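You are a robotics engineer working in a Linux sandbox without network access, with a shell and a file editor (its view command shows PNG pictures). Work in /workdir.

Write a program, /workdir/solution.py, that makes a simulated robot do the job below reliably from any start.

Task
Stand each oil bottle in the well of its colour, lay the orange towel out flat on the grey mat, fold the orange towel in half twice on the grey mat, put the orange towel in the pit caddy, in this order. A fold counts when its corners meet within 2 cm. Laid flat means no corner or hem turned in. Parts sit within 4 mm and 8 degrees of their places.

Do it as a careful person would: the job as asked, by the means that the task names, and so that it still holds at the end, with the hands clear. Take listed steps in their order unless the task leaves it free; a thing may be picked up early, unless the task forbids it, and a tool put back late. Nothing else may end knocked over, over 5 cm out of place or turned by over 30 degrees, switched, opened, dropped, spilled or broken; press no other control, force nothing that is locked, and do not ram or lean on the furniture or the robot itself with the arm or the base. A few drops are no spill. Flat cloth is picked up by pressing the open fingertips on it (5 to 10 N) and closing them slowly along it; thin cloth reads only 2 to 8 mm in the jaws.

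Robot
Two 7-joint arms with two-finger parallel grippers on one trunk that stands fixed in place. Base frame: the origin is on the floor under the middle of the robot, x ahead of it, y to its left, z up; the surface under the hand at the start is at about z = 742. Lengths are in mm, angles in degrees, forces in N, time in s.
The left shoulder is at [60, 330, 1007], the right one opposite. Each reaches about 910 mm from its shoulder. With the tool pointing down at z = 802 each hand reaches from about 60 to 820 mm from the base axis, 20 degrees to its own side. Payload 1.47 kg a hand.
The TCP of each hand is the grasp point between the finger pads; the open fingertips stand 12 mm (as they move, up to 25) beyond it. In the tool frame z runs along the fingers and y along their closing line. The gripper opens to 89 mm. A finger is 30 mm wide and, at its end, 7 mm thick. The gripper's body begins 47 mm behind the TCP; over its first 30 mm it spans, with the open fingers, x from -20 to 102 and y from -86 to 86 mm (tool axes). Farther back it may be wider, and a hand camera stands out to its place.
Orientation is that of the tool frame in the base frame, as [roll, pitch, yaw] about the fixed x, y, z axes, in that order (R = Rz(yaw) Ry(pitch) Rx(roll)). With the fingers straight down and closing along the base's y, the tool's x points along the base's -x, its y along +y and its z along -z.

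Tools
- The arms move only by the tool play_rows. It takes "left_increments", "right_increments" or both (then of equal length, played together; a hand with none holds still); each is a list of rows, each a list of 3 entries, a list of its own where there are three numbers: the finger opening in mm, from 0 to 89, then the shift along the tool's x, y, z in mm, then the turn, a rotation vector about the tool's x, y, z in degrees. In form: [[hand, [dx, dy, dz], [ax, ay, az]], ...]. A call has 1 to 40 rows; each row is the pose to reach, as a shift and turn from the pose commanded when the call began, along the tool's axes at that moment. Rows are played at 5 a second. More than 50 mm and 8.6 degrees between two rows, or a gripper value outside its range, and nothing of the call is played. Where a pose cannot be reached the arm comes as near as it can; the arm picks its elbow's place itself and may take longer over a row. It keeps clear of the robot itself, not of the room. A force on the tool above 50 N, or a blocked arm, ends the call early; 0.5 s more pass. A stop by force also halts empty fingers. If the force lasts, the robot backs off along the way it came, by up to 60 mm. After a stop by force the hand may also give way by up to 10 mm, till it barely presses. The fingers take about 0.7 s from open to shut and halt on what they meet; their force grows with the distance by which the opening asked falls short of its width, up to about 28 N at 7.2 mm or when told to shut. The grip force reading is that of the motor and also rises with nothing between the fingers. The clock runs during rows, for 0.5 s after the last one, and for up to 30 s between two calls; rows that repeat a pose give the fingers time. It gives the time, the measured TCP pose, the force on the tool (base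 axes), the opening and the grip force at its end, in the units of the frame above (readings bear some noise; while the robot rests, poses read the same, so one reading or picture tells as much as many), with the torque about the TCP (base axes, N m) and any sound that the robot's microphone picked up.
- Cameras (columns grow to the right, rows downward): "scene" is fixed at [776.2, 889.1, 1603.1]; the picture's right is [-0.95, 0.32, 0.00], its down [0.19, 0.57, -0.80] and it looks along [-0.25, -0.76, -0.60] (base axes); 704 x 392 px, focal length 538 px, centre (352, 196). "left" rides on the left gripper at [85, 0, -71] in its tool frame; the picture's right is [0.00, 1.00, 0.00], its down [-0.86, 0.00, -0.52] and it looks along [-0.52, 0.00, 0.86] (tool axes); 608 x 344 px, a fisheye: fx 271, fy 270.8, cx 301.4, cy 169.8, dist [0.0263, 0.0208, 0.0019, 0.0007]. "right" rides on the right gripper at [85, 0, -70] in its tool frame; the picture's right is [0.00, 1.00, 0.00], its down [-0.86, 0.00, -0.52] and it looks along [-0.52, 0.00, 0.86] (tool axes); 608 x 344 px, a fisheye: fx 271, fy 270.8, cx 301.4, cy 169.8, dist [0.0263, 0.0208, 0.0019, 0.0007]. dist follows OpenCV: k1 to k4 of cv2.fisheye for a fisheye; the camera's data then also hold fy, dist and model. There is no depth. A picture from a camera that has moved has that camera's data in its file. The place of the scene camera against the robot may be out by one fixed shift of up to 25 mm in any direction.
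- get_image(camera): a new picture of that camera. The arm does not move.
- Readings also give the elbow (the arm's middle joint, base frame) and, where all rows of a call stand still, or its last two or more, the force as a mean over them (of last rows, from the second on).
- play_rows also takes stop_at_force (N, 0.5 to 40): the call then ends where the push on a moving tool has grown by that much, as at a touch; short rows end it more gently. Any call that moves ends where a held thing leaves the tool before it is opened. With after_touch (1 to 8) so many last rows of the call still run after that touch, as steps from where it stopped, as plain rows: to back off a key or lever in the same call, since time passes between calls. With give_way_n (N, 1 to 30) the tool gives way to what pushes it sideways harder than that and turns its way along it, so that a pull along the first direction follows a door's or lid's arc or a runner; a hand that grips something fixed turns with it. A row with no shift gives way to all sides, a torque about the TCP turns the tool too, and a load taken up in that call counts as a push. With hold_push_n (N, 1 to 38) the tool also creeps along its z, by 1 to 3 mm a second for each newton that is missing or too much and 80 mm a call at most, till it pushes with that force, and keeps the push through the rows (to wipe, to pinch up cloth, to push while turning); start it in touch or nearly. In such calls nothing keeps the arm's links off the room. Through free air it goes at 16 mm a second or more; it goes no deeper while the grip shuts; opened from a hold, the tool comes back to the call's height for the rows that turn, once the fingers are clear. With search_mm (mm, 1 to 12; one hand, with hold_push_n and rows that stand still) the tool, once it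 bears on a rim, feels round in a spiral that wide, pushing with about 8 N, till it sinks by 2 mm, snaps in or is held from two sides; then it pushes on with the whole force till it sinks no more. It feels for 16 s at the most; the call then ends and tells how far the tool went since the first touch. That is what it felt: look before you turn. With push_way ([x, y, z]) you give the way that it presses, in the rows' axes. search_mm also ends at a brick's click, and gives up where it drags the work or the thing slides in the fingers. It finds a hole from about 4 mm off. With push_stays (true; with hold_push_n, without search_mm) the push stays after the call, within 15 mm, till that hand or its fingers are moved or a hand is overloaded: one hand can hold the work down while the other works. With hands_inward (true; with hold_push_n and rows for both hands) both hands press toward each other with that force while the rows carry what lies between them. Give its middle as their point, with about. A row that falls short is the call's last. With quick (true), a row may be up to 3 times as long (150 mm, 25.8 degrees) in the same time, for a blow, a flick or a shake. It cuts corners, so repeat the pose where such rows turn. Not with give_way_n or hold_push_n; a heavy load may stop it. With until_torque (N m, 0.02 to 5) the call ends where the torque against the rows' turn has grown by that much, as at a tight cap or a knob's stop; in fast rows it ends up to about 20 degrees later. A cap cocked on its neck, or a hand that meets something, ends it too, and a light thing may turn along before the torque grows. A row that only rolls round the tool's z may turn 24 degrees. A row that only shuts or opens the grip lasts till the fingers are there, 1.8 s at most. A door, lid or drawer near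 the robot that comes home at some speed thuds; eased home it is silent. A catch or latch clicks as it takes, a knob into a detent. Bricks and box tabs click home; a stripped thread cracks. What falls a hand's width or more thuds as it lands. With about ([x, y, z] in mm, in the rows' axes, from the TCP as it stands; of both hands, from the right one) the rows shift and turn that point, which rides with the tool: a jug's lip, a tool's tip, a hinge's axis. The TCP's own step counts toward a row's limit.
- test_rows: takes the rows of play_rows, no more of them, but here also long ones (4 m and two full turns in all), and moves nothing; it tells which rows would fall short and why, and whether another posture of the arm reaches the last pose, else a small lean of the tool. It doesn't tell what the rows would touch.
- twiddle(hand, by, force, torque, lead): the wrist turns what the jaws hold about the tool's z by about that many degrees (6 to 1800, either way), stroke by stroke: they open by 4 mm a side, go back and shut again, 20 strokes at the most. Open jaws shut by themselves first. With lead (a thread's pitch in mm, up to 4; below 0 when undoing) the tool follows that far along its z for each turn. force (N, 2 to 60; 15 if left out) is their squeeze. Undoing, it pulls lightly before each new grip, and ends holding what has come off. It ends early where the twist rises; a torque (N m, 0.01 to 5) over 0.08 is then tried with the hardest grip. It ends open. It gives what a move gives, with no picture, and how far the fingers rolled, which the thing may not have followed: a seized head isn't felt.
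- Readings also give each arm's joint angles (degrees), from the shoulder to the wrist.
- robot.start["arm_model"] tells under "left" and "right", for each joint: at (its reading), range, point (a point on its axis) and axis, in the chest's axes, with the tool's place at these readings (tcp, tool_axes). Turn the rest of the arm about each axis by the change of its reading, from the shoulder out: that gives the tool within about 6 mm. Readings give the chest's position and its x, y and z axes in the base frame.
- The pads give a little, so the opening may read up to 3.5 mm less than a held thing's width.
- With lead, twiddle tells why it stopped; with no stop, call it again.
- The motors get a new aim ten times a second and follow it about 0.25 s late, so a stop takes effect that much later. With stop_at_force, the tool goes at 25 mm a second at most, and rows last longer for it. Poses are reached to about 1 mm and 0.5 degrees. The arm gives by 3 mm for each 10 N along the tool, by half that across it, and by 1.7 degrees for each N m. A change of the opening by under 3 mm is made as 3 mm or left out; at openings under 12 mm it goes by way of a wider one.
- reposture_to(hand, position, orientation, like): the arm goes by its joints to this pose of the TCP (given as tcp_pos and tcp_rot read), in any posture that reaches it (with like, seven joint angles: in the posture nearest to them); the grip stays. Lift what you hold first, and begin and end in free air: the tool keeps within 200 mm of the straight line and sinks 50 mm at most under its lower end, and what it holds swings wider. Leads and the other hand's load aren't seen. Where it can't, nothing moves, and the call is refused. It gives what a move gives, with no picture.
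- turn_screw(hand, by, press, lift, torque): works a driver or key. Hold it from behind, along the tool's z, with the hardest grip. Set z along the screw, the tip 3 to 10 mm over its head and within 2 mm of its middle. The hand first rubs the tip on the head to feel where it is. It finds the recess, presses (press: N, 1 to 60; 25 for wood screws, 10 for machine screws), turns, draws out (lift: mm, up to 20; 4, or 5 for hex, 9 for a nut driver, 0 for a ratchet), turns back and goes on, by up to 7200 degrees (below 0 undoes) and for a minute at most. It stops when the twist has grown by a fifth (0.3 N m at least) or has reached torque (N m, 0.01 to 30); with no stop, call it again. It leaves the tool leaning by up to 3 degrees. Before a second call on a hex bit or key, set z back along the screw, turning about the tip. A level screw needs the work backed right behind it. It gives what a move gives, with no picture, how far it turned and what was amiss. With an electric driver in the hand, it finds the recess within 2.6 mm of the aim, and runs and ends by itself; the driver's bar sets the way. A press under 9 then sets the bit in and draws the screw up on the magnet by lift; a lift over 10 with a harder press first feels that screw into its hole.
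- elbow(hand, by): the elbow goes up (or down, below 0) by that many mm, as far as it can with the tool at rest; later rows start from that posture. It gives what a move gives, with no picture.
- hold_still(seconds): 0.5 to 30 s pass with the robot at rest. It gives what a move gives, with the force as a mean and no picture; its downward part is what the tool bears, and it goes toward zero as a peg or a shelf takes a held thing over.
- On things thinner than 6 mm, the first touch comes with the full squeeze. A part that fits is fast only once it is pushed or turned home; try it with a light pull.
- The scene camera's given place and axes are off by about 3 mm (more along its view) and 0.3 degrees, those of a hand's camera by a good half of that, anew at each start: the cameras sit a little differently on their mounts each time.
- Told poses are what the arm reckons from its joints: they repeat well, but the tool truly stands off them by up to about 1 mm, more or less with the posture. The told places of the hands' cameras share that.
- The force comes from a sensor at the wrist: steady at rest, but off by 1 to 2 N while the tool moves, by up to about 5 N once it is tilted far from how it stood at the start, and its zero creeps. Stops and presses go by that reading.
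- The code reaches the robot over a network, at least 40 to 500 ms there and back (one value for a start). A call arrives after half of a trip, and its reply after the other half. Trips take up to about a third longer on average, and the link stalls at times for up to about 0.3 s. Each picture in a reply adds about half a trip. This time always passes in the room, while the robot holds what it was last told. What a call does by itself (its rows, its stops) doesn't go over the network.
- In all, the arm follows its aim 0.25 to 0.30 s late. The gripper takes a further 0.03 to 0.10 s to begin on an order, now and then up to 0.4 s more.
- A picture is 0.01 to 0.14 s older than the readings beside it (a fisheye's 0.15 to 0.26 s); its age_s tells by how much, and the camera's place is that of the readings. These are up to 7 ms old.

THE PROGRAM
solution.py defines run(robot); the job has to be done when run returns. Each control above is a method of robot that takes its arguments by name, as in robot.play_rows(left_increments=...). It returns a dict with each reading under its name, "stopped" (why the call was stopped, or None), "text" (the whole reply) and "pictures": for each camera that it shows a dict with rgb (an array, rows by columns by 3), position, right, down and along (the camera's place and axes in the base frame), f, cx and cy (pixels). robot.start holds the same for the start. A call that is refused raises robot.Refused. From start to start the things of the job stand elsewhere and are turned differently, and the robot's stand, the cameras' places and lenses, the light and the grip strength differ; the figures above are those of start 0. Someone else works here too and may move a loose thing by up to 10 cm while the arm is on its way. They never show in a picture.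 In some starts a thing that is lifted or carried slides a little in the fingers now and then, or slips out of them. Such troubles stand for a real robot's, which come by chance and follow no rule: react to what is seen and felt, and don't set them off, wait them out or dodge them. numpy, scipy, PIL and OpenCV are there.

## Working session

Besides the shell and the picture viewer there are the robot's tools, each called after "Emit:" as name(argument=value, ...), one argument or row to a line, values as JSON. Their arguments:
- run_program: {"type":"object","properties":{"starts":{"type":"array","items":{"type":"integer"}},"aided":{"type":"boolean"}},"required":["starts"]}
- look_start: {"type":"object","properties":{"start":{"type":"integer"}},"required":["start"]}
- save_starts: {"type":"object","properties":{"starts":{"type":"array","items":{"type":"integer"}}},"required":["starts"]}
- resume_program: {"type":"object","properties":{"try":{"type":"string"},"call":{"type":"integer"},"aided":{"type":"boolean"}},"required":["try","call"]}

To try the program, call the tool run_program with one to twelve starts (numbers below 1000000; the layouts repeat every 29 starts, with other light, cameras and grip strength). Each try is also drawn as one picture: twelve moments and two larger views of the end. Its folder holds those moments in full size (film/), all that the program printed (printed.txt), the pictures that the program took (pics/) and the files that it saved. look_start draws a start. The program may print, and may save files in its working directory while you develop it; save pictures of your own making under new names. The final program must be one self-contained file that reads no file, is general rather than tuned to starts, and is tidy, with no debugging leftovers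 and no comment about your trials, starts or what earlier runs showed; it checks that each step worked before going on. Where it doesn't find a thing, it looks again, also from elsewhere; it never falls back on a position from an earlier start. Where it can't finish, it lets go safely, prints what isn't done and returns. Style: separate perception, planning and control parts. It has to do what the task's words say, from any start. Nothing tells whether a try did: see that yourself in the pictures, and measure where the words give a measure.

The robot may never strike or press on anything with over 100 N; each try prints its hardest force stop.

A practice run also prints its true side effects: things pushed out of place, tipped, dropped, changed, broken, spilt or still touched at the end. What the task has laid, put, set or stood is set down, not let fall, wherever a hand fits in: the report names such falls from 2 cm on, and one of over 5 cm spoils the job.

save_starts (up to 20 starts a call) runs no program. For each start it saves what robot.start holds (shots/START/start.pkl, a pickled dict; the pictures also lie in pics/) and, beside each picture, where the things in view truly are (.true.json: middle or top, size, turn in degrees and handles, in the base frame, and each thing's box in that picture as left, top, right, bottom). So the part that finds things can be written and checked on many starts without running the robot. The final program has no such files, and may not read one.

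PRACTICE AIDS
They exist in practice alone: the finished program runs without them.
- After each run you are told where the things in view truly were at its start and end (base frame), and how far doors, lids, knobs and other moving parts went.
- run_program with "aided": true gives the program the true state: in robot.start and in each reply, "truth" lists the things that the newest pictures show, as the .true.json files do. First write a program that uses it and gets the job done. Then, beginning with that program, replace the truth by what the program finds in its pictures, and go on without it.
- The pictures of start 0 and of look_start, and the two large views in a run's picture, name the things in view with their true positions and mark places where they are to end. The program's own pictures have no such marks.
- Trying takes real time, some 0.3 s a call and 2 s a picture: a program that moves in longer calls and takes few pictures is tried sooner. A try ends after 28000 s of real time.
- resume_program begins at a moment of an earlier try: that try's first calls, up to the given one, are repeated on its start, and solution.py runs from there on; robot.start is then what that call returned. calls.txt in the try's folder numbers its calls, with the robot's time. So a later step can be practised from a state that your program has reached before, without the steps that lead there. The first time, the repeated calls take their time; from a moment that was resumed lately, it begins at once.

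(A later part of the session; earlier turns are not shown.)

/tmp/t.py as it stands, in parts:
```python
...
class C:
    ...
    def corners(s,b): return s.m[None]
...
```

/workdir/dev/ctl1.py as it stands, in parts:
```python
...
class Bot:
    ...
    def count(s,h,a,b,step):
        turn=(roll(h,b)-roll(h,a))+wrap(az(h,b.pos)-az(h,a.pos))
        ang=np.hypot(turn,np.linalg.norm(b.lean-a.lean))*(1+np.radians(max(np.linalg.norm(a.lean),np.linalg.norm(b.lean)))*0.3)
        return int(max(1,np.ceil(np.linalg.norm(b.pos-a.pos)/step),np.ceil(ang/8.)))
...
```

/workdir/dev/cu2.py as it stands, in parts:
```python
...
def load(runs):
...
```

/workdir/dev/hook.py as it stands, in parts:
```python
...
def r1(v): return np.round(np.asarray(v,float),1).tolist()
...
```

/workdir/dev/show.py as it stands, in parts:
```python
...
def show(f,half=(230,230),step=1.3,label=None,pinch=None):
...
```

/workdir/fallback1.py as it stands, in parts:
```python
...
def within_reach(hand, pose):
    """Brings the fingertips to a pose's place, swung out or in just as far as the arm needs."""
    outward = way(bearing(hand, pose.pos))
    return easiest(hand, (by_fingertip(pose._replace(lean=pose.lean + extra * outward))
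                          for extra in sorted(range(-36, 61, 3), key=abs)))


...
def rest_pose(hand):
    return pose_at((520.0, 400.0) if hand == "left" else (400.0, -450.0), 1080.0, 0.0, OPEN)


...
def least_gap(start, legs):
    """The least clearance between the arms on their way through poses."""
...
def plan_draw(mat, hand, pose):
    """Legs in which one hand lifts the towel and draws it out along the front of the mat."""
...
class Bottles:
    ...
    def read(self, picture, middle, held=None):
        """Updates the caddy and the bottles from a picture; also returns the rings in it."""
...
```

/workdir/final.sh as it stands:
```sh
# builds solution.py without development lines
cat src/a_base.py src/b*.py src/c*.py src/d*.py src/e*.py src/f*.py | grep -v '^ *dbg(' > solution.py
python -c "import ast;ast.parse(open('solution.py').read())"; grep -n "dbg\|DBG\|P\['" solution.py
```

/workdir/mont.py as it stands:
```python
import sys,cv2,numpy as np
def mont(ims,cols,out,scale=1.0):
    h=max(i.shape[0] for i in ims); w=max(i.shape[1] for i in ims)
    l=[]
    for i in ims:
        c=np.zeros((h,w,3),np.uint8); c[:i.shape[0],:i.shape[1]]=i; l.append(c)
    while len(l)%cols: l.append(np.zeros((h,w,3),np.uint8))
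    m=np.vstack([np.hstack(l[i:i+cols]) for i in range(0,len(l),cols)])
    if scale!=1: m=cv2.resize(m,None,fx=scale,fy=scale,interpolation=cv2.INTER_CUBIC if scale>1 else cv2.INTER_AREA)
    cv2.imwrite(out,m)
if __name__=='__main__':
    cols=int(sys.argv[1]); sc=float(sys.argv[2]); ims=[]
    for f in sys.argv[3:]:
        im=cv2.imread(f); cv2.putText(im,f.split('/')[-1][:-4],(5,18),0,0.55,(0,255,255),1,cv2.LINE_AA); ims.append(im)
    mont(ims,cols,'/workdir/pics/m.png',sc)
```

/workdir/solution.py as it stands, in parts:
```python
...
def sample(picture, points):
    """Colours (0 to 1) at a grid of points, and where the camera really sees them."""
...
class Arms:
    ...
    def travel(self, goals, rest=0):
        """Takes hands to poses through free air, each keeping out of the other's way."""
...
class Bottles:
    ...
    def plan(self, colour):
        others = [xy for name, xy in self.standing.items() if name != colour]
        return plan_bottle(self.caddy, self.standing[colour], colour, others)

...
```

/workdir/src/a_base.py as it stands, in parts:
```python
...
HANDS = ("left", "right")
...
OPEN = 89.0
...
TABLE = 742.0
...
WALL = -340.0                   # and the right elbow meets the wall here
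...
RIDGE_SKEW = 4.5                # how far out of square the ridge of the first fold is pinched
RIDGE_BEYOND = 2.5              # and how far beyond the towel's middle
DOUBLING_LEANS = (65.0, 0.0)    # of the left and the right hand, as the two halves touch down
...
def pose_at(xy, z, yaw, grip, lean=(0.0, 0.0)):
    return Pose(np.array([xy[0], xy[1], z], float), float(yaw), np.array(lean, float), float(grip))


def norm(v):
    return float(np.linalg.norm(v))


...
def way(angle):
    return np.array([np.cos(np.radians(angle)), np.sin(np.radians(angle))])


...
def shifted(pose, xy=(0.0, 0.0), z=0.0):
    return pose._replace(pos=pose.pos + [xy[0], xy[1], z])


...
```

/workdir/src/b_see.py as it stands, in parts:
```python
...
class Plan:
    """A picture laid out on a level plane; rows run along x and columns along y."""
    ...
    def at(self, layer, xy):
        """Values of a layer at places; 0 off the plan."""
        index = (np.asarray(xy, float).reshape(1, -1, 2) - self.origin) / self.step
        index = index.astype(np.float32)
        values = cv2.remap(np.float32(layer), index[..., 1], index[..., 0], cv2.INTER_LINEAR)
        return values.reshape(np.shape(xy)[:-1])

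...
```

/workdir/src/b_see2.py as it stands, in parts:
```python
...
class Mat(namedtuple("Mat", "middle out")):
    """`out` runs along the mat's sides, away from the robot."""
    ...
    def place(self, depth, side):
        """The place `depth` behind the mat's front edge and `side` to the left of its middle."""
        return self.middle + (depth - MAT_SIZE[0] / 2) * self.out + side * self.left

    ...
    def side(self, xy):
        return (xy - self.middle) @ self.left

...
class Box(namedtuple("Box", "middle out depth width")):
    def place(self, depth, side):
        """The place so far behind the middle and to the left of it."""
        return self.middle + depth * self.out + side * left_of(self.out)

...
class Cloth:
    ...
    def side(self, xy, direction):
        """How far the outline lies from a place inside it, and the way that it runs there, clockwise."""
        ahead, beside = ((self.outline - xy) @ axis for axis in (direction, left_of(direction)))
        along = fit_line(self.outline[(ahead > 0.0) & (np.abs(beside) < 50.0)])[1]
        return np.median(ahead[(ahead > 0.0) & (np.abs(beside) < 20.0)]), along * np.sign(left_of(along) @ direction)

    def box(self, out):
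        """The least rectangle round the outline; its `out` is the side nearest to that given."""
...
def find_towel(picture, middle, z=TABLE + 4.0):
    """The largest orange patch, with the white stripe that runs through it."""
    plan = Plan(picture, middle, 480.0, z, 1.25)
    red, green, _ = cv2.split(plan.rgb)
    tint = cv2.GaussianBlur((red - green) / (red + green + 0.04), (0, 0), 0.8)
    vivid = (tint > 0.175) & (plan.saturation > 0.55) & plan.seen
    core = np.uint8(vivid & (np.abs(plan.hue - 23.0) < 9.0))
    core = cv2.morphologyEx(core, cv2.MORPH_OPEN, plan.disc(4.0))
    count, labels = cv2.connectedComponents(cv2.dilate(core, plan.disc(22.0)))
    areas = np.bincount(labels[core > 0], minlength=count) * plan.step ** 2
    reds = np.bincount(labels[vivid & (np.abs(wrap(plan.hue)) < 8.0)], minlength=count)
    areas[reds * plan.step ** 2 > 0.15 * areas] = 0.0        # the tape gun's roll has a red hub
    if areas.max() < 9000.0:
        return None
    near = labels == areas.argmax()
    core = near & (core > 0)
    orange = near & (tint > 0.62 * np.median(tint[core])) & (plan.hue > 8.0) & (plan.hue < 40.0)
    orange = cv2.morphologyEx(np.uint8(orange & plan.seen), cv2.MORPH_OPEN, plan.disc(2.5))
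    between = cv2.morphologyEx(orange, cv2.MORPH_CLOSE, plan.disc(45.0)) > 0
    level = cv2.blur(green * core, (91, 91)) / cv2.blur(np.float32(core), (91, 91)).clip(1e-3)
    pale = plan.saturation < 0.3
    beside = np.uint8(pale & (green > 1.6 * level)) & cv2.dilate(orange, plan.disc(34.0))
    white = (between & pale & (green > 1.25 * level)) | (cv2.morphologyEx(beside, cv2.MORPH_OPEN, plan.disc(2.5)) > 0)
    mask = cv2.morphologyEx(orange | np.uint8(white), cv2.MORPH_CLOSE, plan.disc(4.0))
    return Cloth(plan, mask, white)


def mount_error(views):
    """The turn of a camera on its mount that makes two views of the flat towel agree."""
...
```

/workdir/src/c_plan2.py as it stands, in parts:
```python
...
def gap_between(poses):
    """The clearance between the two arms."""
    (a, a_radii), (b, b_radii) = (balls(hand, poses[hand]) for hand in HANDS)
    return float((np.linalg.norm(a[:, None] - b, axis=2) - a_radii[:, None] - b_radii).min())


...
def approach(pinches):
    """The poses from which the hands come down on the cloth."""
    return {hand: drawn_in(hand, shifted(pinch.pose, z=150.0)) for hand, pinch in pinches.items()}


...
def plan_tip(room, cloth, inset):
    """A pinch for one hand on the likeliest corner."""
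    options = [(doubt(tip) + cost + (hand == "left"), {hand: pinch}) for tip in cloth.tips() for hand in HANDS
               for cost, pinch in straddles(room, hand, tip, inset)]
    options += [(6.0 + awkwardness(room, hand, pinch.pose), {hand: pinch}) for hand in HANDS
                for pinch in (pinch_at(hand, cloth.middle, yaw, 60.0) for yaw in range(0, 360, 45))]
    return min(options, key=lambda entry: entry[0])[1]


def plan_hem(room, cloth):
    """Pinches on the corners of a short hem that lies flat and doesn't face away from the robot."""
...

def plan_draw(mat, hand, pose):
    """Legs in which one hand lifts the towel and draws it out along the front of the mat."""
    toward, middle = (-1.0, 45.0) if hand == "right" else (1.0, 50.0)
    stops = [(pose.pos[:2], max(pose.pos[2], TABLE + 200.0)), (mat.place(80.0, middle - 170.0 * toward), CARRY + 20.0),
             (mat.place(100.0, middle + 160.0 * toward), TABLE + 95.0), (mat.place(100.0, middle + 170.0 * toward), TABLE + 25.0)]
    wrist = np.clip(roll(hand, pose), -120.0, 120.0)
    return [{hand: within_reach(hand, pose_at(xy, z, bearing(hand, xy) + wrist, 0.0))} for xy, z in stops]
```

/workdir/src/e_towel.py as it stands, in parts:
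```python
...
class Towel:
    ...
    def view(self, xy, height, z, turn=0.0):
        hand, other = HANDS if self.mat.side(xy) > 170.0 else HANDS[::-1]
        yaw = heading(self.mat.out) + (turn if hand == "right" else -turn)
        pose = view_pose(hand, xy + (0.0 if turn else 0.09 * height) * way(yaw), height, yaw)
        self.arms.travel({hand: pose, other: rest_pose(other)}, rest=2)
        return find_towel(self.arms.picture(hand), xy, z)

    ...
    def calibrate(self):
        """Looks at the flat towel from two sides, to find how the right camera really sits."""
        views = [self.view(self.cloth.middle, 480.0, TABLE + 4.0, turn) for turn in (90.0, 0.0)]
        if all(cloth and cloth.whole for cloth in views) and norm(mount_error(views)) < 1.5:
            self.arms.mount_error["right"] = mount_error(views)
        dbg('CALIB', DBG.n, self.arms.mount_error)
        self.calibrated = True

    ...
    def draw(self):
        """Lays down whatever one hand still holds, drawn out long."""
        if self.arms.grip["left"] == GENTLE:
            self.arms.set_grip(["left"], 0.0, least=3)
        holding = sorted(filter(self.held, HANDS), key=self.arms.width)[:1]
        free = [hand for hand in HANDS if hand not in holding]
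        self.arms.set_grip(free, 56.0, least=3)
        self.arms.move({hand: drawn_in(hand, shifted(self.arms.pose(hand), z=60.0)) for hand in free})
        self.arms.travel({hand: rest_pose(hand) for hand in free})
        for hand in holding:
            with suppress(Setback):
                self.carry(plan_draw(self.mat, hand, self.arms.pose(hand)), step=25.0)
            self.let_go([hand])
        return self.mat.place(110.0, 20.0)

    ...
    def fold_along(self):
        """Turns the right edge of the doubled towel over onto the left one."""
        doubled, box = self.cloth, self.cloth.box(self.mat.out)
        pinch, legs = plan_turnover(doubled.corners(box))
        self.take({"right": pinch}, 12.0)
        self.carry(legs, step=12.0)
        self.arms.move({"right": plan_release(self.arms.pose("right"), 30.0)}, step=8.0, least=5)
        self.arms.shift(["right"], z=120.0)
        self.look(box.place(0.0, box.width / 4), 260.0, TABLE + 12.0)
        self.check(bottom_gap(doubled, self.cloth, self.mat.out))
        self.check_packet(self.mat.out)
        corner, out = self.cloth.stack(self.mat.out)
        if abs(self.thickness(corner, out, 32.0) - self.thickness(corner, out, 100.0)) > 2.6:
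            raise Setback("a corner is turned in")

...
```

```bash
cd /workdir && cat > dev/an20.py <<'EOF'
import sys,re; sys.path.insert(0,'/workdir/dev')
from show import *
for f in sorted(glob.glob('/workdir/runs/090*/log.txt')):
    n=int(re.search(r'CALIB (\d+)',open(f).read())[1]); out=[]
    for k in (n-2,n-1,n):
        d=pickle.load(open(glob.glob(f[:-7]+f'v_{k:02d}_*')[0],'rb')); p=d['pic']
        t=np.array([t for t in d['truth'] if t['name']=='orange towel'][0]['own_corners'],float)
        c=find_towel(p,t.mean(0)[:2]); q=c.corners(c.box(way(0.)))
        tq=np.array([t[np.linalg.norm(t[:,:2]-a,axis=1).argmin(),:2] for a in q])
        b=c.box(way(0.))
        out.append(f"cam{r1(p['position'][:2]-t.mean(0)[:2])} lean{norm(d['tool'][2]):.0f} e{r1(q.mean(0)-t.mean(0)[:2])} m{r1(c.middle-t.mean(0)[:2])} {b.depth:.0f}x{b.width:.0f}")
    print(f[-14:-8],*out,sep='\n     ')
EOF
python dev/an20.py
```

```text
157537
     cam[64.8, -3.1] lean21 e[2.2, 5.6] m[3.8, 5.1] 382x261
     cam[4.4, 5.2] lean21 e[-2.5, 5.0] m[-0.7, 4.5] 382x262
     cam[47.4, 4.9] lean21 e[2.4, 5.4] m[4.2, 4.9] 382x261
268972
     cam[64.5, -1.3] lean21 e[3.5, 2.3] m[4.7, 1.9] 387x262
     cam[5.0, 2.2] lean21 e[1.0, -6.6] m[10.4, -17.9] 388x262
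     cam[48.5, 1.4] lean21 e[3.6, 2.2] m[4.8, 1.8] 388x263
292537
     cam[63.6, 6.2] lean21 e[1.3, 6.2] m[2.8, 5.8] 377x258
     cam[3.1, 6.7] lean21 e[-2.8, 4.4] m[-1.3, 4.1] 379x257
     cam[46.2, 5.3] lean21 e[1.2, 6.3] m[2.7, 5.9] 377x258
308186
     cam[64.5, -1.1] lean21 e[-0.5, 1.4] m[0.2, 1.4] 380x256
     cam[0.6, 1.3] lean21 e[-1.8, -2.7] m[-1.0, -2.7] 379x257
     cam[44.0, 1.2] lean21 e[-0.8, 1.2] m[-0.1, 1.2] 379x257
t54959
     cam[66.5, 7.8] lean21 e[3.2, 0.5] m[5.3, 1.3] 383x260
     cam[6.2, 0.7] lean21 e[0.2, 0.8] m[2.2, 1.6] 383x260
     cam[50.0, 1.2] lean21 e[3.2, 0.4] m[5.2, 1.2] 383x260
620297
     cam[67.9, -8.1] lean21 e[1.3, 3.1] m[2.7, 3.0] 381x259
     cam[2.4, 3.0] lean21 e[-0.4, 0.2] m[1.2, 0.0] 381x260
     cam[46.8, 4.1] lean21 e[0.8, 3.3] m[2.4, 3.2] 380x260
t68324
     cam[71.9, 13.7] lean20 e[4.0, 1.6] m[5.8, 1.6] 377x261
     cam[5.5, 2.1] lean21 e[1.8, 1.7] m[3.6, 1.9] 378x260
     cam[49.4, 1.4] lean21 e[4.2, 1.4] m[6.0, 1.5] 378x260
755776
     cam[76.9, 2.6] lean19 e[-1.6, 2.3] m[-0.3, 2.2] 378x259
     cam[0.0, 2.1] lean21 e[-2.8, -1.9] m[-1.5, -2.1] 378x259
     cam[76.5, 6.1] lean17 e[-1.4, 2.4] m[-0.2, 2.2] 379x259
843256
     cam[70.6, -16.7] lean21 e[-1.1, -3.9] m[0.2, -3.9] 381x259
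     cam[0.4, -4.1] lean21 e[0.2, -5.7] m[1.4, -5.8] 381x259
     cam[43.8, -4.9] lean21 e[-1.0, -4.0] m[0.2, -4.1] 381x258
925958
     cam[65.5, 12.3] lean21 e[-0.5, 5.9] m[1.2, 5.6] 376x257
     cam[1.8, 6.3] lean21 e[-1.7, 3.6] m[0.2, 3.4] 376x258
     cam[44.4, 6.4] lean21 e[-0.6, 6.3] m[1.2, 6.1] 375x258
961977
     cam[66.6, -0.6] lean21 e[4.3, -0.8] m[5.4, -1.3] 379x259
     cam[5.4, -0.1] lean21 e[1.4, 2.2] m[2.7, 1.7] 378x258
     cam[49.0, -1.0] lean21 e[4.2, -0.3] m[5.5, -0.9] 378x258
981623
     cam[63.8, -17.3] lean21 e[5.0, -3.5] m[5.7, -3.8] 382x260
     cam[5.6, -3.1] lean21 e[1.6, -2.5] m[2.1, -2.7] 383x260
     cam[65.2, -0.7] lean19 e[5.0, -3.4] m[5.7, -3.7] 382x260
```

```bash
cd /workdir && sed -n 548,575p runs/090_start68324/log.txt | cut -c1-420; sed -n 20,30p dev/show.py; cat mont.py
```

```text
SPREAD 35 0.24
tips [([556.8, -349.0], 143), ([625.4, -382.5], 116), ([719.8, -265.8], 127), ([715.4, -220.2], 104), ([611.5, -172.4], 81), ([570.2, -254.8], 117), ([545.9, -315.6], 128)] 3.7
   . 1144.3 play l14 [625.3, -180.5, 916.9] F[-0.7, 1.7, -0.9] w56.3/0.0 q[30, 52, 20, 56, -10, 55, -19] e[278, 184, 1146] r14 [563.2, -317.0, 916.8] F[-0.2, -0.6, -0.3] w56.1/0.1 q[-2, 9, 4, 114, -1, 57, 8] e[159, -330, 1288]   
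   . 1146.3 play l3 [624.9, -180.9, 825.0] F[-0.3, 1.6, -0.7] w56.3/0.1 q[30, 58, 19, 61, -10, 44, -19] e[289, 178, 1121] r3 [564.0, -317.6, 826.8] F[0.0, -0.6, -0.1] w56.1/0.0 q[-2, 18, 3, 120, -2, 43, 9] e[198, -331, 1270]   
   . 1149.8 play l15 [626.3, -180.8, 767.2] F[-0.6, 1.4, -0.2] w56.3/0.8 q[30, 64, 18, 61, -11, 39, -20] e[297, 173, 1093] {'stop_at_force': 2.5} stopped in row 14 (left hand): the force on the tool changed by as much as was asked;  now lies on the row's line, as far along as the tool got 
   . 1153.0 play r15 [564.9, -317.5, 776.9] F[-0.5, -0.3, 1.7] w56.1/0.1 q[-2, 24, 3, 120, -2, 36, 9] e[224, -332, 1255] {'stop_at_force': 2.5} stopped in row 13 (right hand): the force on the tool changed by as much as was asked;  now lies on the row's line, as far along as the tool got 
   . 1154.7 play l5 [628.4, -182.5, 767.0] F[-2.3, 4.5, 6.0] w56.8/1.3 q[30, 64, 18, 59, -11, 40, -20] e[298, 171, 1087] r5 [564.9, -317.7, 773.4] F[-0.5, 0.2, 5.2] w56.3/0.8 q[-2, 24, 3, 121, -2, 35, 9] e[226, -331, 1254] {'hold_push_n': 7.0}  
   . 1164.0 play l10 [626.8, -185.9, 770.3] F[-2.5, 1.3, 7.4] w8.8/10.6 q[31, 64, 18, 59, -11, 40, -20] e[297, 170, 1090] r10 [566.0, -314.7, 776.0] F[0.8, 3.5, 7.3] w14.3/25.6 q[-2, 24, 3, 121, -2, 35, 9] e[225, -332, 1254] {'hold_push_n': 7.0}  
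   . 1165.9 play l6 [624.9, -185.5, 930.6] F[-2.3, -2.0, -1.6] w8.8/10.4 q[31, 54, 20, 51, -9, 59, -20] e[279, 178, 1139] r6 [565.1, -314.3, 941.3] F[1.4, 2.7, -0.4] w14.1/24.4 q[-2, 8, 4, 112, 0, 60, 8] e[152, -328, 1289]   
   !! off left [-1.9, 0.4, -9.7] 0.6 stretch 631 roll -21
   . 1168.4 play l9 [512.6, -198.9, 1155.2] F[-0.1, -4.7, -2.2] w7.9/9.6 q[28, 31, 25, 58, 8, 68, 10] e[217, 221, 1235] r9 [513.9, -356.3, 1155.9] F[-0.3, 6.0, 0.7] w13.2/22.3 q[-14, 2, -5, 87, 29, 100, -38] e[119, -350, 1298]   
   . 1169.7 play l3 [428.5, -221.8, 1156.0] F[-0.3, -8.1, -2.5] w8.4/9.8 q[32, 22, 26, 70, 8, 66, 17] e[179, 230, 1261] r3 [428.5, -381.0, 1156.5] F[-0.5, 8.6, 0.6] w13.2/22.8 q[-17, -12, -8, 102, 26, 102, -44] e[47, -334, 1303]   
   . 1170.8 play l40 [425.8, -223.0, 1155.7] F[0.0, -2.0, -1.2] w7.9/9.2 q[32, 22, 26, 70, 9, 66, 16] e[178, 229, 1260] r40 [428.2, -380.8, 1156.5] F[-0.4, 2.8, 0.0] w12.8/22.7 q[-17, -12, -8, 102, 26, 102, -44] e[47, -334, 1303] {'stop_at_force': 2.0} stopped in row 2 (left hand): the force on the tool changed by as much as was asked;  now lies on the row's line, as far along as the tool got 
   . 1172.5 play r3 [428.1, -382.1, 1157.4] F[-0.4, -0.3, -0.1] w56.1/0.0 q[-17, -13, -8, 102, 26, 102, -43] e[45, -333, 1304]   
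   . 1173.6 play r2 [428.7, -382.4, 1217.2] F[-0.1, -0.4, -0.2] w56.1/0.1 q[-16, -9, -10, 88, 27, 111, -40] e[63, -340, 1303]   
   . 1175.5 play r6 [399.4, -449.8, 1080.6] F[-0.6, -0.5, 0.0] w88.9/0.0 q[-20, -23, 0, 120, 0, 82, -20] e[0, -308, 1297]   
   . 1177.6 play l3 [422.2, -213.6, 1178.5] F[-0.5, 1.4, -1.1] w7.7/8.0 q[43, 25, 21, 58, -11, 78, 26] e[170, 202, 1252]   
   . 1180.0 play l8 [396.1, -381.6, 1182.3] F[0.4, 2.8, -0.5] w7.3/7.5 q[53, 36, 20, 57, -19, 42, 30] e[172, 151, 1217]  stopped in row 8 (left hand): the force on the tool passed its limit at 50 N (the readings are from after the stop) (hand on the other arm);  is now t 
   . 1181.1 play l2 [395.9, -396.0, 1181.9] F[-0.4, 20.8, 7.7] w7.9/9.6 q[54, 38, 21, 55, -19, 38, 30] e[173, 144, 1209]   
   !! off left [4.9, 8.3, 11.2] 0.8 stretch 623 roll 21
   . 1185.4 play l18 [417.0, -100.4, 849.5] F[-0.4, 1.0, -1.2] w7.3/6.4 q[34, 26, 18, 104, -9, 52, 26] e[193, 219, 1248]   
   !! off left [-2.0, -8.4, -12.5] 1.3 stretch 489 roll 21
   . 1186.7 play l3 [419.7, -82.9, 792.9] F[-0.8, 0.9, -0.9] w7.3/6.8 q[34, 29, 16, 110, -12, 42, 29] e[205, 213, 1238]   
   . 1188.6 play l3 [418.9, -82.2, 792.4] F[-0.4, 1.1, -0.8] w56.1/0.0 q[34, 29, 16, 110, -12, 42, 29] e[205, 214, 1239]   
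   . 1190.5 play l6 [419.4, -82.4, 942.4] F[-0.5, 1.0, -1.3] w56.1/0.0 q[32, 16, 19, 101, -6, 63, 25] e[160, 245, 1274]   
   . 1194.1 play l14 [521.1, 398.9, 1081.5] F[-0.4, 0.9, -0.8] w86.5/0.1 q[2, -2, -10, 101, 0, 82, -8] e[99, 338, 1302] r14 [444.2, -278.8, 1129.6] F[-0.2, -0.5, 0.0] w88.9/0.1 q[-12, -32, 15, 124, 7, 70, 1] e[-47, -293, 1282]   
   . 1195.4 repo r0 [444.5, -277.7, 1130.1] F[-0.2, -0.2, -0.2] w88.9/0.1 q[8, -30, 2, 124, -2, 70, 9] e[-42, -341, 1286]   
   . 1196.5 repo l0 [521.0, 398.9, 1081.4] F[-0.7, 1.0, -0.9] w86.5/0.0 q[2, -2, -10, 101, 0, 82, -8] e[99, 338, 1302]   
    for h,(q,yaw,lean) in (pinch or {}).items():
        q=np.array(q[:2]); cv2.line(im,px(q-25*way(yaw+90)),px(q+25*way(yaw+90)),(0,0,0) if h=='left' else (255,0,0),2)
    cv2.putText(im,txt,(3,14),0,0.45,(0,255,255),1,cv2.LINE_AA); return im
if __name__=='__main__':
    mont([show('/workdir/'+f) for f in sys.argv[2:]],int(sys.argv[1]),'/workdir/pics/m.png',1)
import sys,cv2,numpy as np
def mont(ims,cols,out,scale=1.0):
    h=max(i.shape[0] for i in ims); w=max(i.shape[1] for i in ims)
    l=[]
    for i in ims:
        c=np.zeros((h,w,3),np.uint8); c[:i.shape[0],:i.shape[1]]=i; l.append(c)
    while len(l)%cols: l.append(np.zeros((h,w,3),np.uint8))
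    m=np.vstack([np.hstack(l[i:i+cols]) for i in range(0,len(l),cols)])
    if scale!=1: m=cv2.resize(m,None,fx=scale,fy=scale,interpolation=cv2.INTER_CUBIC if scale>1 else cv2.INTER_AREA)
    cv2.imwrite(out,m)
if __name__=='__main__':
    cols=int(sys.argv[1]); sc=float(sys.argv[2]); ims=[]
    for f in sys.argv[3:]:
        im=cv2.imread(f); cv2.putText(im,f.split('/')[-1][:-4],(5,18),0,0.55,(0,255,255),1,cv2.LINE_AA); ims.append(im)
    mont(ims,cols,'/workdir/pics/m.png',sc)
```

```bash
cd /workdir && python - <<'EOF'
import sys; sys.path.insert(0,'/workdir/dev')
from show import *
ims=[show(f'/workdir/runs/090_start268972/v_{k:02d}_right.pkl',half=(300,300),step=1.6) for k in (8,9)]
cv2.imwrite('/tmp/a.png',np.hstack(ims))
EOF
```

```text
(no output)
```

View /tmp/a.png

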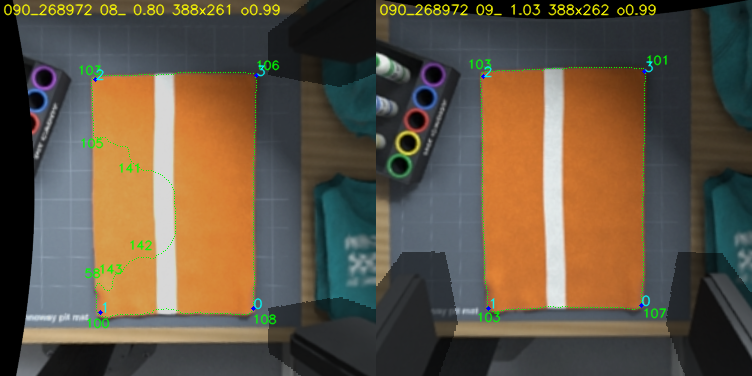

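```bash
cd /workdir && python - <<'EOF'
import sys; sys.path.insert(0,'/workdir/dev')
from show import *
d=pickle.load(open('/workdir/runs/090_start268972/v_08_right.pkl','rb')); p=d['pic']
pl=Plan(p,(526,-293),200,746,4.); r,g,b=cv2.split(pl.rgb); t=(r-g)/(r+g+.04)
for y in (-400,-340,-240,-200,-180):
    print(y,[(round(float(pl.at(r,(x,y))),2),round(float(pl.at(pl.hue,(x,y)))),round(float(pl.at(pl.saturation,(x,y))),2),round(float(pl.at(t,(x,y))),2)) for x in (380,470,560,680)])
# gaps during draws
for mx,my in product((465,515,565),(-105,-205,-305)):
    mat=Mat(np.array([mx,my],float),way(0.)); row=[]
    for hand,other in (HANDS,HANDS[::-1]):
      for mode in (0,1):
        rest=rest_pose(other)
        if mode and other=='right': rest=pose_at((400.,min(-450.,my-345.)),1080.,0.,OPEN)
        elif mode: continue
        gs=[]
        for yaw in range(-150,151,30):
            st=within_reach(hand,pose_at(mat.place(150,0),TABLE+10,yaw,0.)); legs=plan_draw(mat,hand,st)
            gs.append(least_gap({hand:st,other:rest},legs))
        row.append(f'{hand}{mode} {min(gs):.0f}')
    print(mx,my,*row)
EOF
```

```text
-400 [(1.0, 29, 0.75, 0.24), (0.99, 27, 0.76, 0.26), (0.92, 26, 0.77, 0.27), (0.61, 24, 0.79, 0.3)]
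-340 [(1.0, 29, 0.73, 0.22), (1.0, 30, 0.73, 0.22), (1.0, 28, 0.75, 0.24), (0.8, 25, 0.77, 0.28)]
-240 [(1.0, 32, 0.68, 0.18), (1.0, 33, 0.66, 0.17), (1.0, 32, 0.67, 0.18), (1.0, 28, 0.75, 0.25)]
-200 [(1.0, 32, 0.68, 0.18), (1.0, 33, 0.66, 0.17), (1.0, 33, 0.67, 0.17), (1.0, 29, 0.74, 0.23)]
-180 [(1.0, 37, 0.6, 0.13), (1.0, 34, 0.64, 0.16), (1.0, 34, 0.65, 0.16), (1.0, 31, 0.73, 0.21)]
465 -105 left0 76 left1 76 right0 134
465 -205 left0 18 left1 66 right0 226
465 -305 left0 -16 left1 64 right0 318
515 -105 left0 81 left1 81 right0 138
515 -205 left0 21 left1 73 right0 226
515 -305 left0 -37 left1 80 right0 319
565 -105 left0 87 left1 87 right0 140
565 -205 left0 22 left1 92 right0 226
565 -305 left0 -36 left1 93 right0 319
```

```bash
cd /workdir && python - <<'EOF'
import glob,pickle,numpy as np
last=None
fs=sorted(glob.glob('runs/090_start292537/v_*.pkl'),key=lambda f:int(f.split('v_')[1].split('_')[0]))
for f in fs:
    t=[t for t in pickle.load(open(f,'rb'))['truth'] if t['name']=='pit caddy' and 'middle' in t]
    if t and t[0]['middle']!=last: print(f,t[0]['middle']); last=t[0]['middle']
EOF
```

```text
(no output)
```

```bash
cd /workdir && python - <<'EOF'
import glob,pickle,numpy as np
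last=None
fs=sorted(glob.glob('runs/090_start292537/v_*.pkl'),key=lambda f:int(f.split('v_')[1].split('_')[0]))
print(len(fs)); print([t for t in pickle.load(open(fs[0],'rb'))['truth'] if 'caddy' in t['name']])
for f in fs:
    t=[t for t in pickle.load(open(f,'rb'))['truth'] if t['name']=='pit caddy']
    m=[(k,v) for k,v in t[0].items() if k in('centre','center','middle','pos','position')] if t else None
    if m and m!=last: print(f,m); last=m
EOF
cp solution.py /tmp/old_solution.py
python - <<'EOF'
def sub(f,a,b):
    f='/workdir/'+f; s=open(f).read(); assert s.count(a)==1,(f,a,s.count(a)); open(f,'w').write(s.replace(a,b))
sub('src/b_see2.py','''    core = np.uint8(vivid & (np.abs(plan.hue - 23.0) < 9.0))
''','''    overexposed = (red > 0.98) & (np.abs(plan.hue - 30.0) < 7.0) & (plan.saturation > 0.6) & plan.seen
    core = np.uint8(vivid & (np.abs(plan.hue - 23.0) < 9.0) | overexposed)
''')
sub('src/b_see2.py','''    orange = near & (tint > 0.62 * np.median(tint[core])) & (plan.hue > 8.0) & (plan.hue < 40.0)
''','''    orange = near & ((tint > 0.62 * np.median(tint[core])) & (plan.hue > 8.0) & (plan.hue < 40.0) | overexposed)
''')
sub('src/e_towel.py','''        views = [self.view(self.cloth.middle, 480.0, TABLE + 4.0, turn) for turn in (90.0, 0.0)]
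        if all(cloth and cloth.whole for cloth in views) and norm(mount_error(views)) < 1.5:
''','''        views = [self.view(self.cloth.middle, 480.0, TABLE + 4.0, turn) for turn in (90.0, 0.0)]
        if (all(cloth and cloth.whole and abs(cloth.spread - self.cloth.spread) < 0.02 for cloth in views)
                and norm(mount_error(views)) < 1.0):
''')
sub('src/e_towel.py','''        self.arms.travel({hand: rest_pose(hand) for hand in free})
''','''        self.arms.travel({hand: aside_pose(self.mat, hand) for hand in free})
''')
sub('src/c_plan2.py','''def plan_draw(mat, hand, pose):''','''def aside_pose(mat, hand):
    """Where a hand waits while the other one draws the towel across the mat."""
    rest = rest_pose(hand)
    return rest if hand == "left" else shifted(rest, min(WALL - mat.side(rest.pos[:2]), 0.0) * mat.left)


def plan_draw(mat, hand, pose):''')
sub('src/c_plan2.py','''    return min(options, key=lambda entry: entry[0])[1]


def plan_hem''','''    resting = {hand: rest_pose(hand) for hand in HANDS}
    return min(options, key=lambda entry: entry[0] + max(30.0 - gap_between({**resting, **approach(entry[1])}), 0.0))[1]


def plan_hem''')
sub('src/a_base.py','RIDGE_BEYOND = 2.5 ','RIDGE_BEYOND = 2.0 ')
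EOF
sh final.sh; cat > /tmp/cmp.py <<'EOF'
import sys,glob,pickle,os,random; sys.path[:0]=['/workdir','/tmp']; os.chdir('/tmp')
import solution as N, old_solution as O, numpy as np
fs=[f for r in ('087','089','090') for f in glob.glob(f'/workdir/runs/{r}*/v_*.pkl')]; S=[]
for f in fs:
    d=pickle.load(open(f,'rb')); p=d['pic']; s=(p['rgb'][...,0]>250)&(p['rgb'][...,2]<110)&(p['rgb'][...,1]<200)
    if s.sum()>300: S.append((s.sum(),f))
print(len(fs),len(S)); random.seed(1); S=sorted(S)[::-1]; S=S[:40]+random.sample(S[40:],min(90,len(S)-40))
for n,f in S:
    p=pickle.load(open(f,'rb'))['pic']; a,b=(M.find_towel(p,p['position'][:2]) for M in (O,N))
    x,y=(c.spread if c else 0 for c in (a,b))
    if abs(x-y)>0.005: print(f[14:],n,round(x,3),round(y,3))
EOF
time python /tmp/cmp.py
```

```text
34
[{'name': 'pit caddy', 'centre': [647.0, 187.0, 761.0], 'size': [184.0, 274.0, 40.0], 'yaw': 9.0, 'tilt': 0, 'foot_top_z': [740.0, 782.0]}, {'name': 'pit caddy', 'top': [644.0, 207.0, 745.0], 'size': [176.0, 226.0], 'yaw': -171.0}]
runs/090_start292537/v_01_left.pkl [('centre', [647.0, 187.0, 761.0])]
runs/090_start292537/v_08_right.pkl [('centre', [651.0, 190.0, 761.0])]
1830 150
090_start268972/v_08_right.pkl 18616 0.797 1.033
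089_start891185/v_68_left.pkl 7433 0.276 0.268
087_start923985/v_04_left.pkl 3018 0.257 0.262
090_start268972/v_01_left.pkl 2073 0.198 0.221
087_start923985/v_12_left.pkl 1263 0.226 0.236
real	0m53.812s
user	0m45.271s
sys	0m4.248s
```

```bash
cd /workdir && awk '/^pic 7 /,/^pic 8 /' runs/090_start292537/log.txt | cut -c1-260; cat > /tmp/v.py <<'EOF'
import sys; sys.path.insert(0,'/workdir/dev')
from show import *
ims=[show('/workdir/runs/'+f,half=(200,200),step=1.6) for f in ('089_start891185/v_68_left.pkl','090_start268972/v_01_left.pkl','087_start923985/v_12_left.pkl','090_start292537/v_07_right.pkl')]
cv2.imwrite('/tmp/a.png',np.hstack(ims))
EOF
ls runs/090_start292537/v_0*; python /tmp/v.py
```

```text
pic 7 right [[372, -137, 744], [574, -43, 744], [644, -119, 744], [648, -290, 752]] 0.62
SPREAD 7 0.62
tips [([374.8, -132.2], 113), ([648.1, -286.0], 116), ([658.9, -252.7], 117), ([682.3, -69.1], 133), ([656.5, -21.5], 144), ([577.8, 38.9], 114), ([427.0, -38.6], 138)] -1.1
   . 222.9 play l9 [548.3, 210.7, 998.3] F[-0.2, 0.1, -0.6] w74.1/0.0 q[6, 3, 13, 109, -12, 66, -38] e[126, 312, 1296] r9 [450.2, -143.5, 1021.4] F[-0.2, 0.0, -0.2] w72.8/0.1 q[27, -16, 1, 127, -5, 60, 6] e[32, -342, 1303]   
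   . 225.2 play l8 [573.1, 40.9, 924.4] F[-0.4, 0.1, -0.3] w58.0/0.0 q[19, 28, 21, 90, -31, 70, -64] e[222, 253, 1244] r8 [397.9, -129.3, 928.6] F[-0.3, -0.1, 0.1] w57.7/0.0 q[31, -13, 0, 137, 0, 55, -12] e[49, -337, 1303]   
   . 226.3 play l1 [576.4, 18.9, 915.3] F[-0.7, 0.0, 0.0] w55.2/0.0 q[22, 32, 22, 86, -33, 71, -68] e[234, 240, 1231] r1 [392.8, -127.6, 917.1] F[-0.4, -0.2, 0.5] w57.7/0.0 q[32, -12, 0, 138, 0, 54, -15] e[52, -334, 1305]   
   . 227.6 play l3 [576.2, 19.2, 825.9] F[-0.6, 0.0, -0.2] w55.2/0.1 q[22, 38, 20, 91, -37, 61, -64] e[254, 230, 1209] r3 [392.5, -126.7, 826.3] F[-0.4, 0.2, -0.4] w57.7/0.0 q[31, -1, 0, 144, 0, 37, -15] e[99, -305, 1300]   
   . 231.1 play l15 [577.3, 19.7, 770.3] F[-0.7, 0.1, 1.6] w55.2/0.1 q[23, 43, 18, 91, -40, 56, -60] e[272, 222, 1187] {'stop_at_force': 2.5} stopped in row 14 (left hand): the force on the tool changed by as much as was asked;  now lies on the row's line, as 
   . 234.7 play r15 [392.4, -126.7, 767.0] F[-0.3, -0.3, 2.4] w55.2/0.7 q[31, 8, 0, 146, 0, 25, -14] e[141, -281, 1289] {'stop_at_force': 2.5} stopped in row 15 (right hand): the force on the tool changed by as much as was asked;  now lies on the row's line, a
   . 236.4 play l5 [579.2, 18.8, 768.7] F[-0.8, -0.7, 5.3] w55.5/1.3 q[23, 43, 18, 91, -40, 55, -60] e[271, 223, 1185] r5 [392.8, -126.8, 766.0] F[-0.2, -1.0, 6.4] w55.5/1.8 q[31, 9, 0, 146, -1, 25, -14] e[142, -279, 1289] {'hold_push_n': 7.0}  
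   . 244.5 play l10 [579.8, 18.1, 772.2] F[-0.8, -0.6, 8.0] w5.9/11.3 q[23, 43, 18, 91, -40, 56, -60] e[270, 222, 1186] r10 [393.3, -126.8, 769.6] F[0.1, -1.0, 6.9] w8.4/19.0 q[31, 8, 1, 146, 0, 26, -15] e[139, -282, 1290] {'hold_push_n': 7.0}  
   . 246.4 play l5 [579.4, 19.7, 908.1] F[-0.3, -0.3, -0.4] w4.7/27.3 q[22, 32, 21, 86, -33, 70, -68] e[235, 239, 1229] r5 [392.1, -126.8, 908.1] F[-0.5, 0.2, -0.3] w7.1/16.0 q[30, -11, 1, 139, 0, 52, -16] e[55, -330, 1305]   
   . 247.5 play l2 [580.4, 18.3, 941.9] F[-0.3, 0.0, -0.8] w4.7/28.1 q[22, 31, 22, 83, -32, 74, -70] e[230, 240, 1234] r2 [394.0, -126.7, 939.4] F[-0.1, 0.1, -0.5] w7.1/15.9 q[30, -13, 2, 136, 0, 57, -15] e[45, -337, 1303]   
   . 249.6 play l3 [546.3, 28.4, 999.6] F[-0.3, 0.3, -0.6] w4.3/27.7 q[14, 16, 24, 94, -16, 68, -65] e[179, 278, 1275] r3 [411.2, -149.7, 998.5] F[-0.5, 0.1, 0.0] w7.1/14.9 q[30, -19, -6, 132, 6, 63, -39] e[23, -357, 1301]   
   . 250.9 play l3 [513.0, 39.5, 1059.2] F[0.0, 0.6, -0.7] w4.3/27.9 q[8, 5, 24, 99, 3, 68, -62] e[128, 299, 1295] r3 [428.6, -172.4, 1057.5] F[-0.5, 0.2, -0.7] w6.8/15.7 q[31, -20, -14, 124, 12, 71, -61] e[21, -368, 1299]   
   . 251.9 elbo r0 [428.8, -172.5, 1057.7] F[-0.7, 0.1, -0.4] w7.1/15.0 q[31, -20, -14, 124, 11, 71, -60] e[21, -368, 1299] {'by': 200.0}  
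   . 253.0 play l2 [490.9, 48.1, 1097.6] F[-0.2, 0.4, -0.9] w4.3/27.8 q[5, -2, 22, 102, 16, 70, -61] e[95, 307, 1301] r2 [439.8, -187.7, 1096.6] F[-1.0, 0.2, -0.4] w6.8/15.0 q[32, -20, -19, 118, 15, 76, -74] e[24, -373, 1299]   
   . 254.0 elbo r0 [439.8, -187.8, 1096.8] F[-0.7, 0.1, -0.5] w6.8/14.6 q[32, -20, -19, 118, 15, 76, -74] e[24, -373, 1298] {'by': 200.0}  
   . 255.3 play l2 [468.8, 54.6, 1137.6] F[0.1, -0.9, -0.6] w4.3/27.9 q[3, -8, 18, 103, 27, 75, -57] e[69, 313, 1304] r2 [452.0, -202.7, 1137.3] F[-0.7, 1.3, -0.5] w6.8/14.8 q[33, -18, -25, 111, 20, 82, -86] e[31, -373, 1299]   
   . 256.3 elbo r0 [452.0, -202.8, 1137.4] F[-0.7, 1.2, -0.6] w6.8/15.0 q[33, -18, -25, 111, 20, 82, -86] e[31, -373, 1299] {'by': 200.0}  
   . 257.2 play l1 [456.7, 57.4, 1156.7] F[-0.2, -2.4, -0.5] w4.3/27.8 q[3, -10, 17, 103, 32, 78, -55] e[57, 315, 1304] r1 [456.5, -209.3, 1156.9] F[-0.8, 3.1, -0.1] w6.8/14.4 q[34, -17, -28, 107, 22, 85, -93] e[39, -372, 1300]   
   . 258.2 elbo r0 [456.6, -209.3, 1157.1] F[-0.6, 3.3, -0.4] w6.8/14.3 q[34, -17, -28, 107, 22, 85, -93] e[39, -372, 1300] {'by': 200.0}  
   . 259.3 play l2 [426.2, 34.0, 1155.0] F[-0.4, -3.1, -0.4] w4.3/27.9 q[4, -14, 19, 107, 33, 76, -52] e[36, 314, 1302] r2 [427.1, -235.2, 1156.0] F[-0.5, 3.7, -0.5] w6.8/14.6 q[34, -24, -28, 112, 18, 86, -92] e[7, -395, 1293]   
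   . 260.7 play l15 [425.5, 35.3, 1155.3] F[-0.4, -3.1, -0.1] w4.3/27.7 q[4, -14, 19, 107, 33, 76, -52] e[35, 315, 1302] r15 [425.9, -237.1, 1156.6] F[-0.6, 3.5, -0.3] w6.8/13.9 q[34, -25, -29, 112, 18, 86, -92] e[7, -395, 1293] {'stop_at_force': 2.0} stopped 
   . 262.0 elbo r0 [426.5, -237.0, 1156.4] F[-0.6, 3.4, -0.4] w6.8/13.9 q[15, -22, -15, 112, 24, 88, -98] e[5, -360, 1297] {'by': 200.0}  
   . 263.9 play l6 [323.1, -16.9, 1156.6] F[-0.1, -2.0, -0.6] w4.3/28.0 q[10, -28, 24, 118, 37, 73, -44] e[-35, 324, 1288] r6 [327.2, -286.3, 1157.2] F[-0.5, 2.5, -0.6] w6.8/14.1 q[13, -31, -19, 116, 19, 105, -97] e[-41, -370, 1284]   
   . 265.2 elbo r0 [327.4, -287.1, 1157.1] F[-0.7, 2.8, -0.2] w6.8/14.3 q[-12, -28, -2, 115, 25, 109, -106] e[-31, -313, 1290] {'by': 200.0}  
   . 266.2 play l1 [305.9, -26.1, 1156.5] F[0.0, -1.4, 0.1] w4.3/27.9 q[11, -29, 25, 118, 38, 73, -42] e[-42, 326, 1287] r1 [311.2, -294.4, 1156.6] F[-0.6, 2.1, -0.5] w6.8/13.9 q[-12, -30, -4, 115, 24, 112, -107] e[-37, -313, 1288]   
   . 267.3 play l2 [306.6, -26.6, 1124.5] F[-0.3, -1.8, -0.4] w4.3/27.7 q[12, -30, 26, 124, 39, 68, -44] e[-47, 329, 1285] r2 [310.0, -295.2, 1123.9] F[-0.6, 2.2, -0.2] w6.8/13.9 q[-12, -31, -4, 122, 23, 107, -109] e[-45, -311, 1285]   
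   . 268.6 play l3 [331.2, -26.1, 1089.5] F[0.0, -1.7, -0.3] w4.3/27.9 q[11, -26, 26, 127, 40, 63, -48] e[-27, 324, 1291] r3 [333.8, -294.5, 1088.7] F[-1.1, 2.3, -0.3] w6.8/14.7 q[-13, -32, -2, 129, 25, 97, -113] e[-50, -306, 1282]   
   . 270.7 play l7 [433.2, -26.2, 1007.6] F[-0.1, -2.0, 0.1] w4.3/27.8 q[8, -5, 27, 122, 35, 50, -55] e[80, 303, 1303] r7 [435.5, -295.3, 1008.6] F[-0.7, 2.1, -0.1] w6.8/14.4 q[-11, -15, -1, 128, 29, 77, -119] e[36, -327, 1304]   
   . 272.2 play l4 [494.2, -26.2, 961.4] F[-0.1, -1.8, -0.2] w4.3/28.0 q[8, 9, 25, 115, 31, 44, -58] e[147, 295, 1289] r4 [493.4, -295.3, 960.7] F[-0.5, 2.4, -0.2] w6.8/14.1 q[-9, -3, 0, 124, 32, 68, -123] e[95, -336, 1302]   
   . 273.9 play l5 [553.5, -26.6, 887.0] F[0.0, -2.1, -0.2] w4.3/27.5 q[8, 24, 23, 107, 27, 38, -61] e[221, 285, 1254] r5 [553.8, -296.8, 887.5] F[-0.2, 1.9, -0.4] w6.8/14.6 q[-8, 13, 1, 117, 35, 60, -126] e[177, -346, 1280]   
   . 275.4 play l4 [602.4, -26.0, 828.1] F[-0.1, -2.2, 0.1] w4.3/27.7 q[9, 38, 21, 97, 24, 36, -63] e[271, 275, 1209] r4 [601.8, -295.8, 828.5] F[-0.9, 2.5, -0.3] w6.8/14.7 q[-8, 27, 2, 107, 36, 55, -128] e[237, -354, 1244]   
   . 276.5 play l2 [625.6, -26.1, 799.1] F[0.0, -2.0, -0.1] w4.3/27.5 q[10, 44, 20, 90, 23, 37, -64] e[293, 270, 1181] r2 [626.7, -295.5, 798.0] F[-0.7, 2.6, -0.4] w6.8/14.3 q[-8, 34, 2, 101, 36, 54, -128] e[267, -357, 1219]   
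   . 277.5 play l1 [626.1, -26.3, 788.8] F[0.0, -1.7, 0.1] w4.3/28.3 q[10, 46, 20, 90, 23, 36, -64] e[297, 269, 1175] r1 [625.4, -295.7, 789.6] F[-1.0, 2.2, -0.4] w6.8/13.7 q[-8, 35, 3, 102, 36, 53, -129] e[268, -357, 1217]   
   . 279.4 play l3 [626.3, -26.0, 788.3] F[-0.2, 0.6, 0.1] w55.5/0.0 q[10, 46, 20, 90, 23, 36, -64] e[297, 269, 1176] r3 [625.0, -297.1, 789.6] F[-0.9, -0.1, -0.4] w55.5/0.0 q[-8, 35, 2, 102, 36, 53, -129] e[268, -359, 1217]   
   . 280.8 play l3 [625.7, -26.1, 863.2] F[-0.1, 0.5, 0.0] w55.5/0.1 q[9, 38, 20, 90, 22, 43, -60] e[274, 276, 1206] r3 [625.1, -296.6, 864.4] F[-0.7, 0.1, -0.2] w55.5/0.2 q[-9, 27, 2, 100, 34, 61, -123] e[239, -355, 1243]   
   . 282.4 play l4 [625.8, -25.9, 938.3] F[0.0, -0.1, 0.2] w55.5/0.0 q[9, 33, 20, 85, 20, 52, -55] e[254, 280, 1226] r4 [625.0, -298.0, 939.0] F[-0.8, -0.1, -0.8] w55.5/0.0 q[-9, 22, 2, 96, 31, 69, -118] e[217, -353, 1259]   
   . 284.2 play l3 [606.6, 54.2, 964.8] F[-0.4, 0.4, 0.2] w62.9/0.0 q[6, 22, 16, 94, 20, 58, -46] e[215, 298, 1259] r3 [603.7, -271.6, 974.3] F[-0.8, 0.0, -0.3] w63.2/0.0 q[-4, 12, 1, 104, 28, 64, -95] e[172, -337, 1282]   
   . 286.2 play l4 [579.6, 159.8, 1000.1] F[-0.4, 0.6, 0.2] w70.7/0.1 q[2, 11, 10, 100, 16, 66, -33] e[166, 316, 1285] r4 [574.2, -237.7, 1021.0] F[-0.8, 0.0, -0.3] w70.7/0.1 q[2, 0, 2, 112, 19, 59, -60] e[114, -325, 1299]   
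   . 288.3 play l4 [553.3, 267.0, 1035.9] F[-0.1, 0.1, -0.1] w77.2/0.0 q[-2, 3, 5, 102, 9, 74, -21] e[128, 328, 1297] r4 [544.4, -203.8, 1067.3] F[-0.7, -0.1, -0.2] w79.7/0.2 q[4, -9, 7, 115, 9, 58, -22] e[67, -323, 1303]   
   . 290.4 play l7 [519.4, 400.0, 1080.5] F[-0.3, 0.2, 0.2] w88.7/0.0 q[-8, -3, -1, 101, 0, 82, -8] e[99, 335, 1302] r7 [509.1, -160.8, 1125.1] F[-0.6, 0.0, -0.2] w88.7/0.1 q[3, -16, 18, 113, -3, 62, 22] e[26, -315, 1303]   
   . 291.7 repo r0 [509.1, -161.1, 1125.4] F[-0.7, 0.1, -0.2] w88.7/0.0 q[24, -15, 1, 113, -9, 62, 27] e[37, -339, 1304]   
pic 8 right [[619, -301, 744], [625, -70, 750], [474, 41, 744], [357, -181, 749]] 0.69
runs/090_start292537/v_01_left.pkl
runs/090_start292537/v_02_left.pkl
runs/090_start292537/v_03_right.pkl
runs/090_start292537/v_04_left.pkl
runs/090_start292537/v_05_right.pkl
runs/090_start292537/v_06_right.pkl
runs/090_start292537/v_07_right.pkl
runs/090_start292537/v_08_right.pkl
runs/090_start292537/v_09_right.pkl
```

View /tmp/a.png

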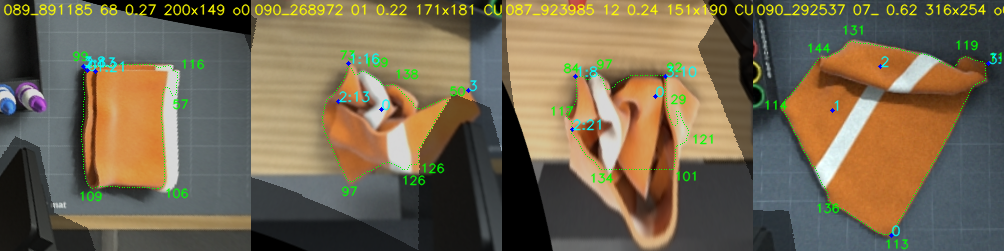

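```bash
cd /workdir && python - <<'EOF'
def sub(f,a,b):
    f='/workdir/'+f; s=open(f).read(); assert s.count(a)==1,(f,a,s.count(a)); open(f,'w').write(s.replace(a,b))
sub('src/b_see2.py','pale & (green > 1.6 * level))','pale & (green > np.minimum(1.6 * level, 0.92)))')
sub('src/a_base.py','RIDGE_BEYOND = 2.0 ','RIDGE_BEYOND = 1.5 ')
sub('src/e_towel.py','100.0)) > 2.6:','100.0)) > 2.2:')
EOF
sh final.sh; time python /tmp/cmp.py
python - <<'EOF'
import ast,re,builtins,collections
s=open('/workdir/solution.py').read(); t=ast.parse(s)
defs=[n.name for n in ast.walk(t) if isinstance(n,(ast.FunctionDef,ast.ClassDef))]+[x.id for n in t.body if isinstance(n,ast.Assign) for tg in n.targets for x in ast.walk(tg) if isinstance(x,ast.Name)]
print('unused:',[d for d in set(defs) if len(re.findall(r'\b'+d+r'\b',s))<2])
import importlib.util,dis
sp=importlib.util.spec_from_file_location('s','/workdir/solution.py'); m=importlib.util.module_from_spec(sp); sp.loader.exec_module(m)
def walk(c):
    for i in dis.get_instructions(c):
        if i.opname=='LOAD_GLOBAL' and not hasattr(m,i.argval) and not hasattr(builtins,i.argval): print('undefined',i.argval,c.co_name)
    for k in c.co_consts:
        if hasattr(k,'co_code'): walk(k)
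walk(compile(s,'s','exec'))
print(len(s.splitlines()),'lines; longest',max(map(len,s.splitlines())),sum(len(l)>125 for l in s.splitlines()))
print([i for i,m_ in enumerate(re.split(r'\n',s)) if False], len(re.findall(r'\n{4,}',s)))
import random; random.seed(2712); used={925958,981623}
L=random.sample(range(29),29); print([random.randrange(3000,34000)*29+l for l in L])
EOF
```

```text
1830 150
090_start268972/v_08_right.pkl 18616 0.797 1.033
089_start891185/v_68_left.pkl 7433 0.276 0.302
087_start923985/v_04_left.pkl 3018 0.257 0.262
090_start268972/v_01_left.pkl 2073 0.198 0.222
087_start923985/v_12_left.pkl 1263 0.226 0.236
unused: []
1910 lines; longest 131 3
[] 1
[975704, 501331, 841955, 820767, 218954, 555555, 751518, 965163, 971199, 281741, 140375, 380369, 821223, 463529, 931650, 272379, 946264, 782572, 453512, 733489, 501729, 664816, 365036, 233503, 845949, 245169, 658317, 100221, 507342]
real	0m46.417s
user	0m42.962s
sys	0m3.383s
```

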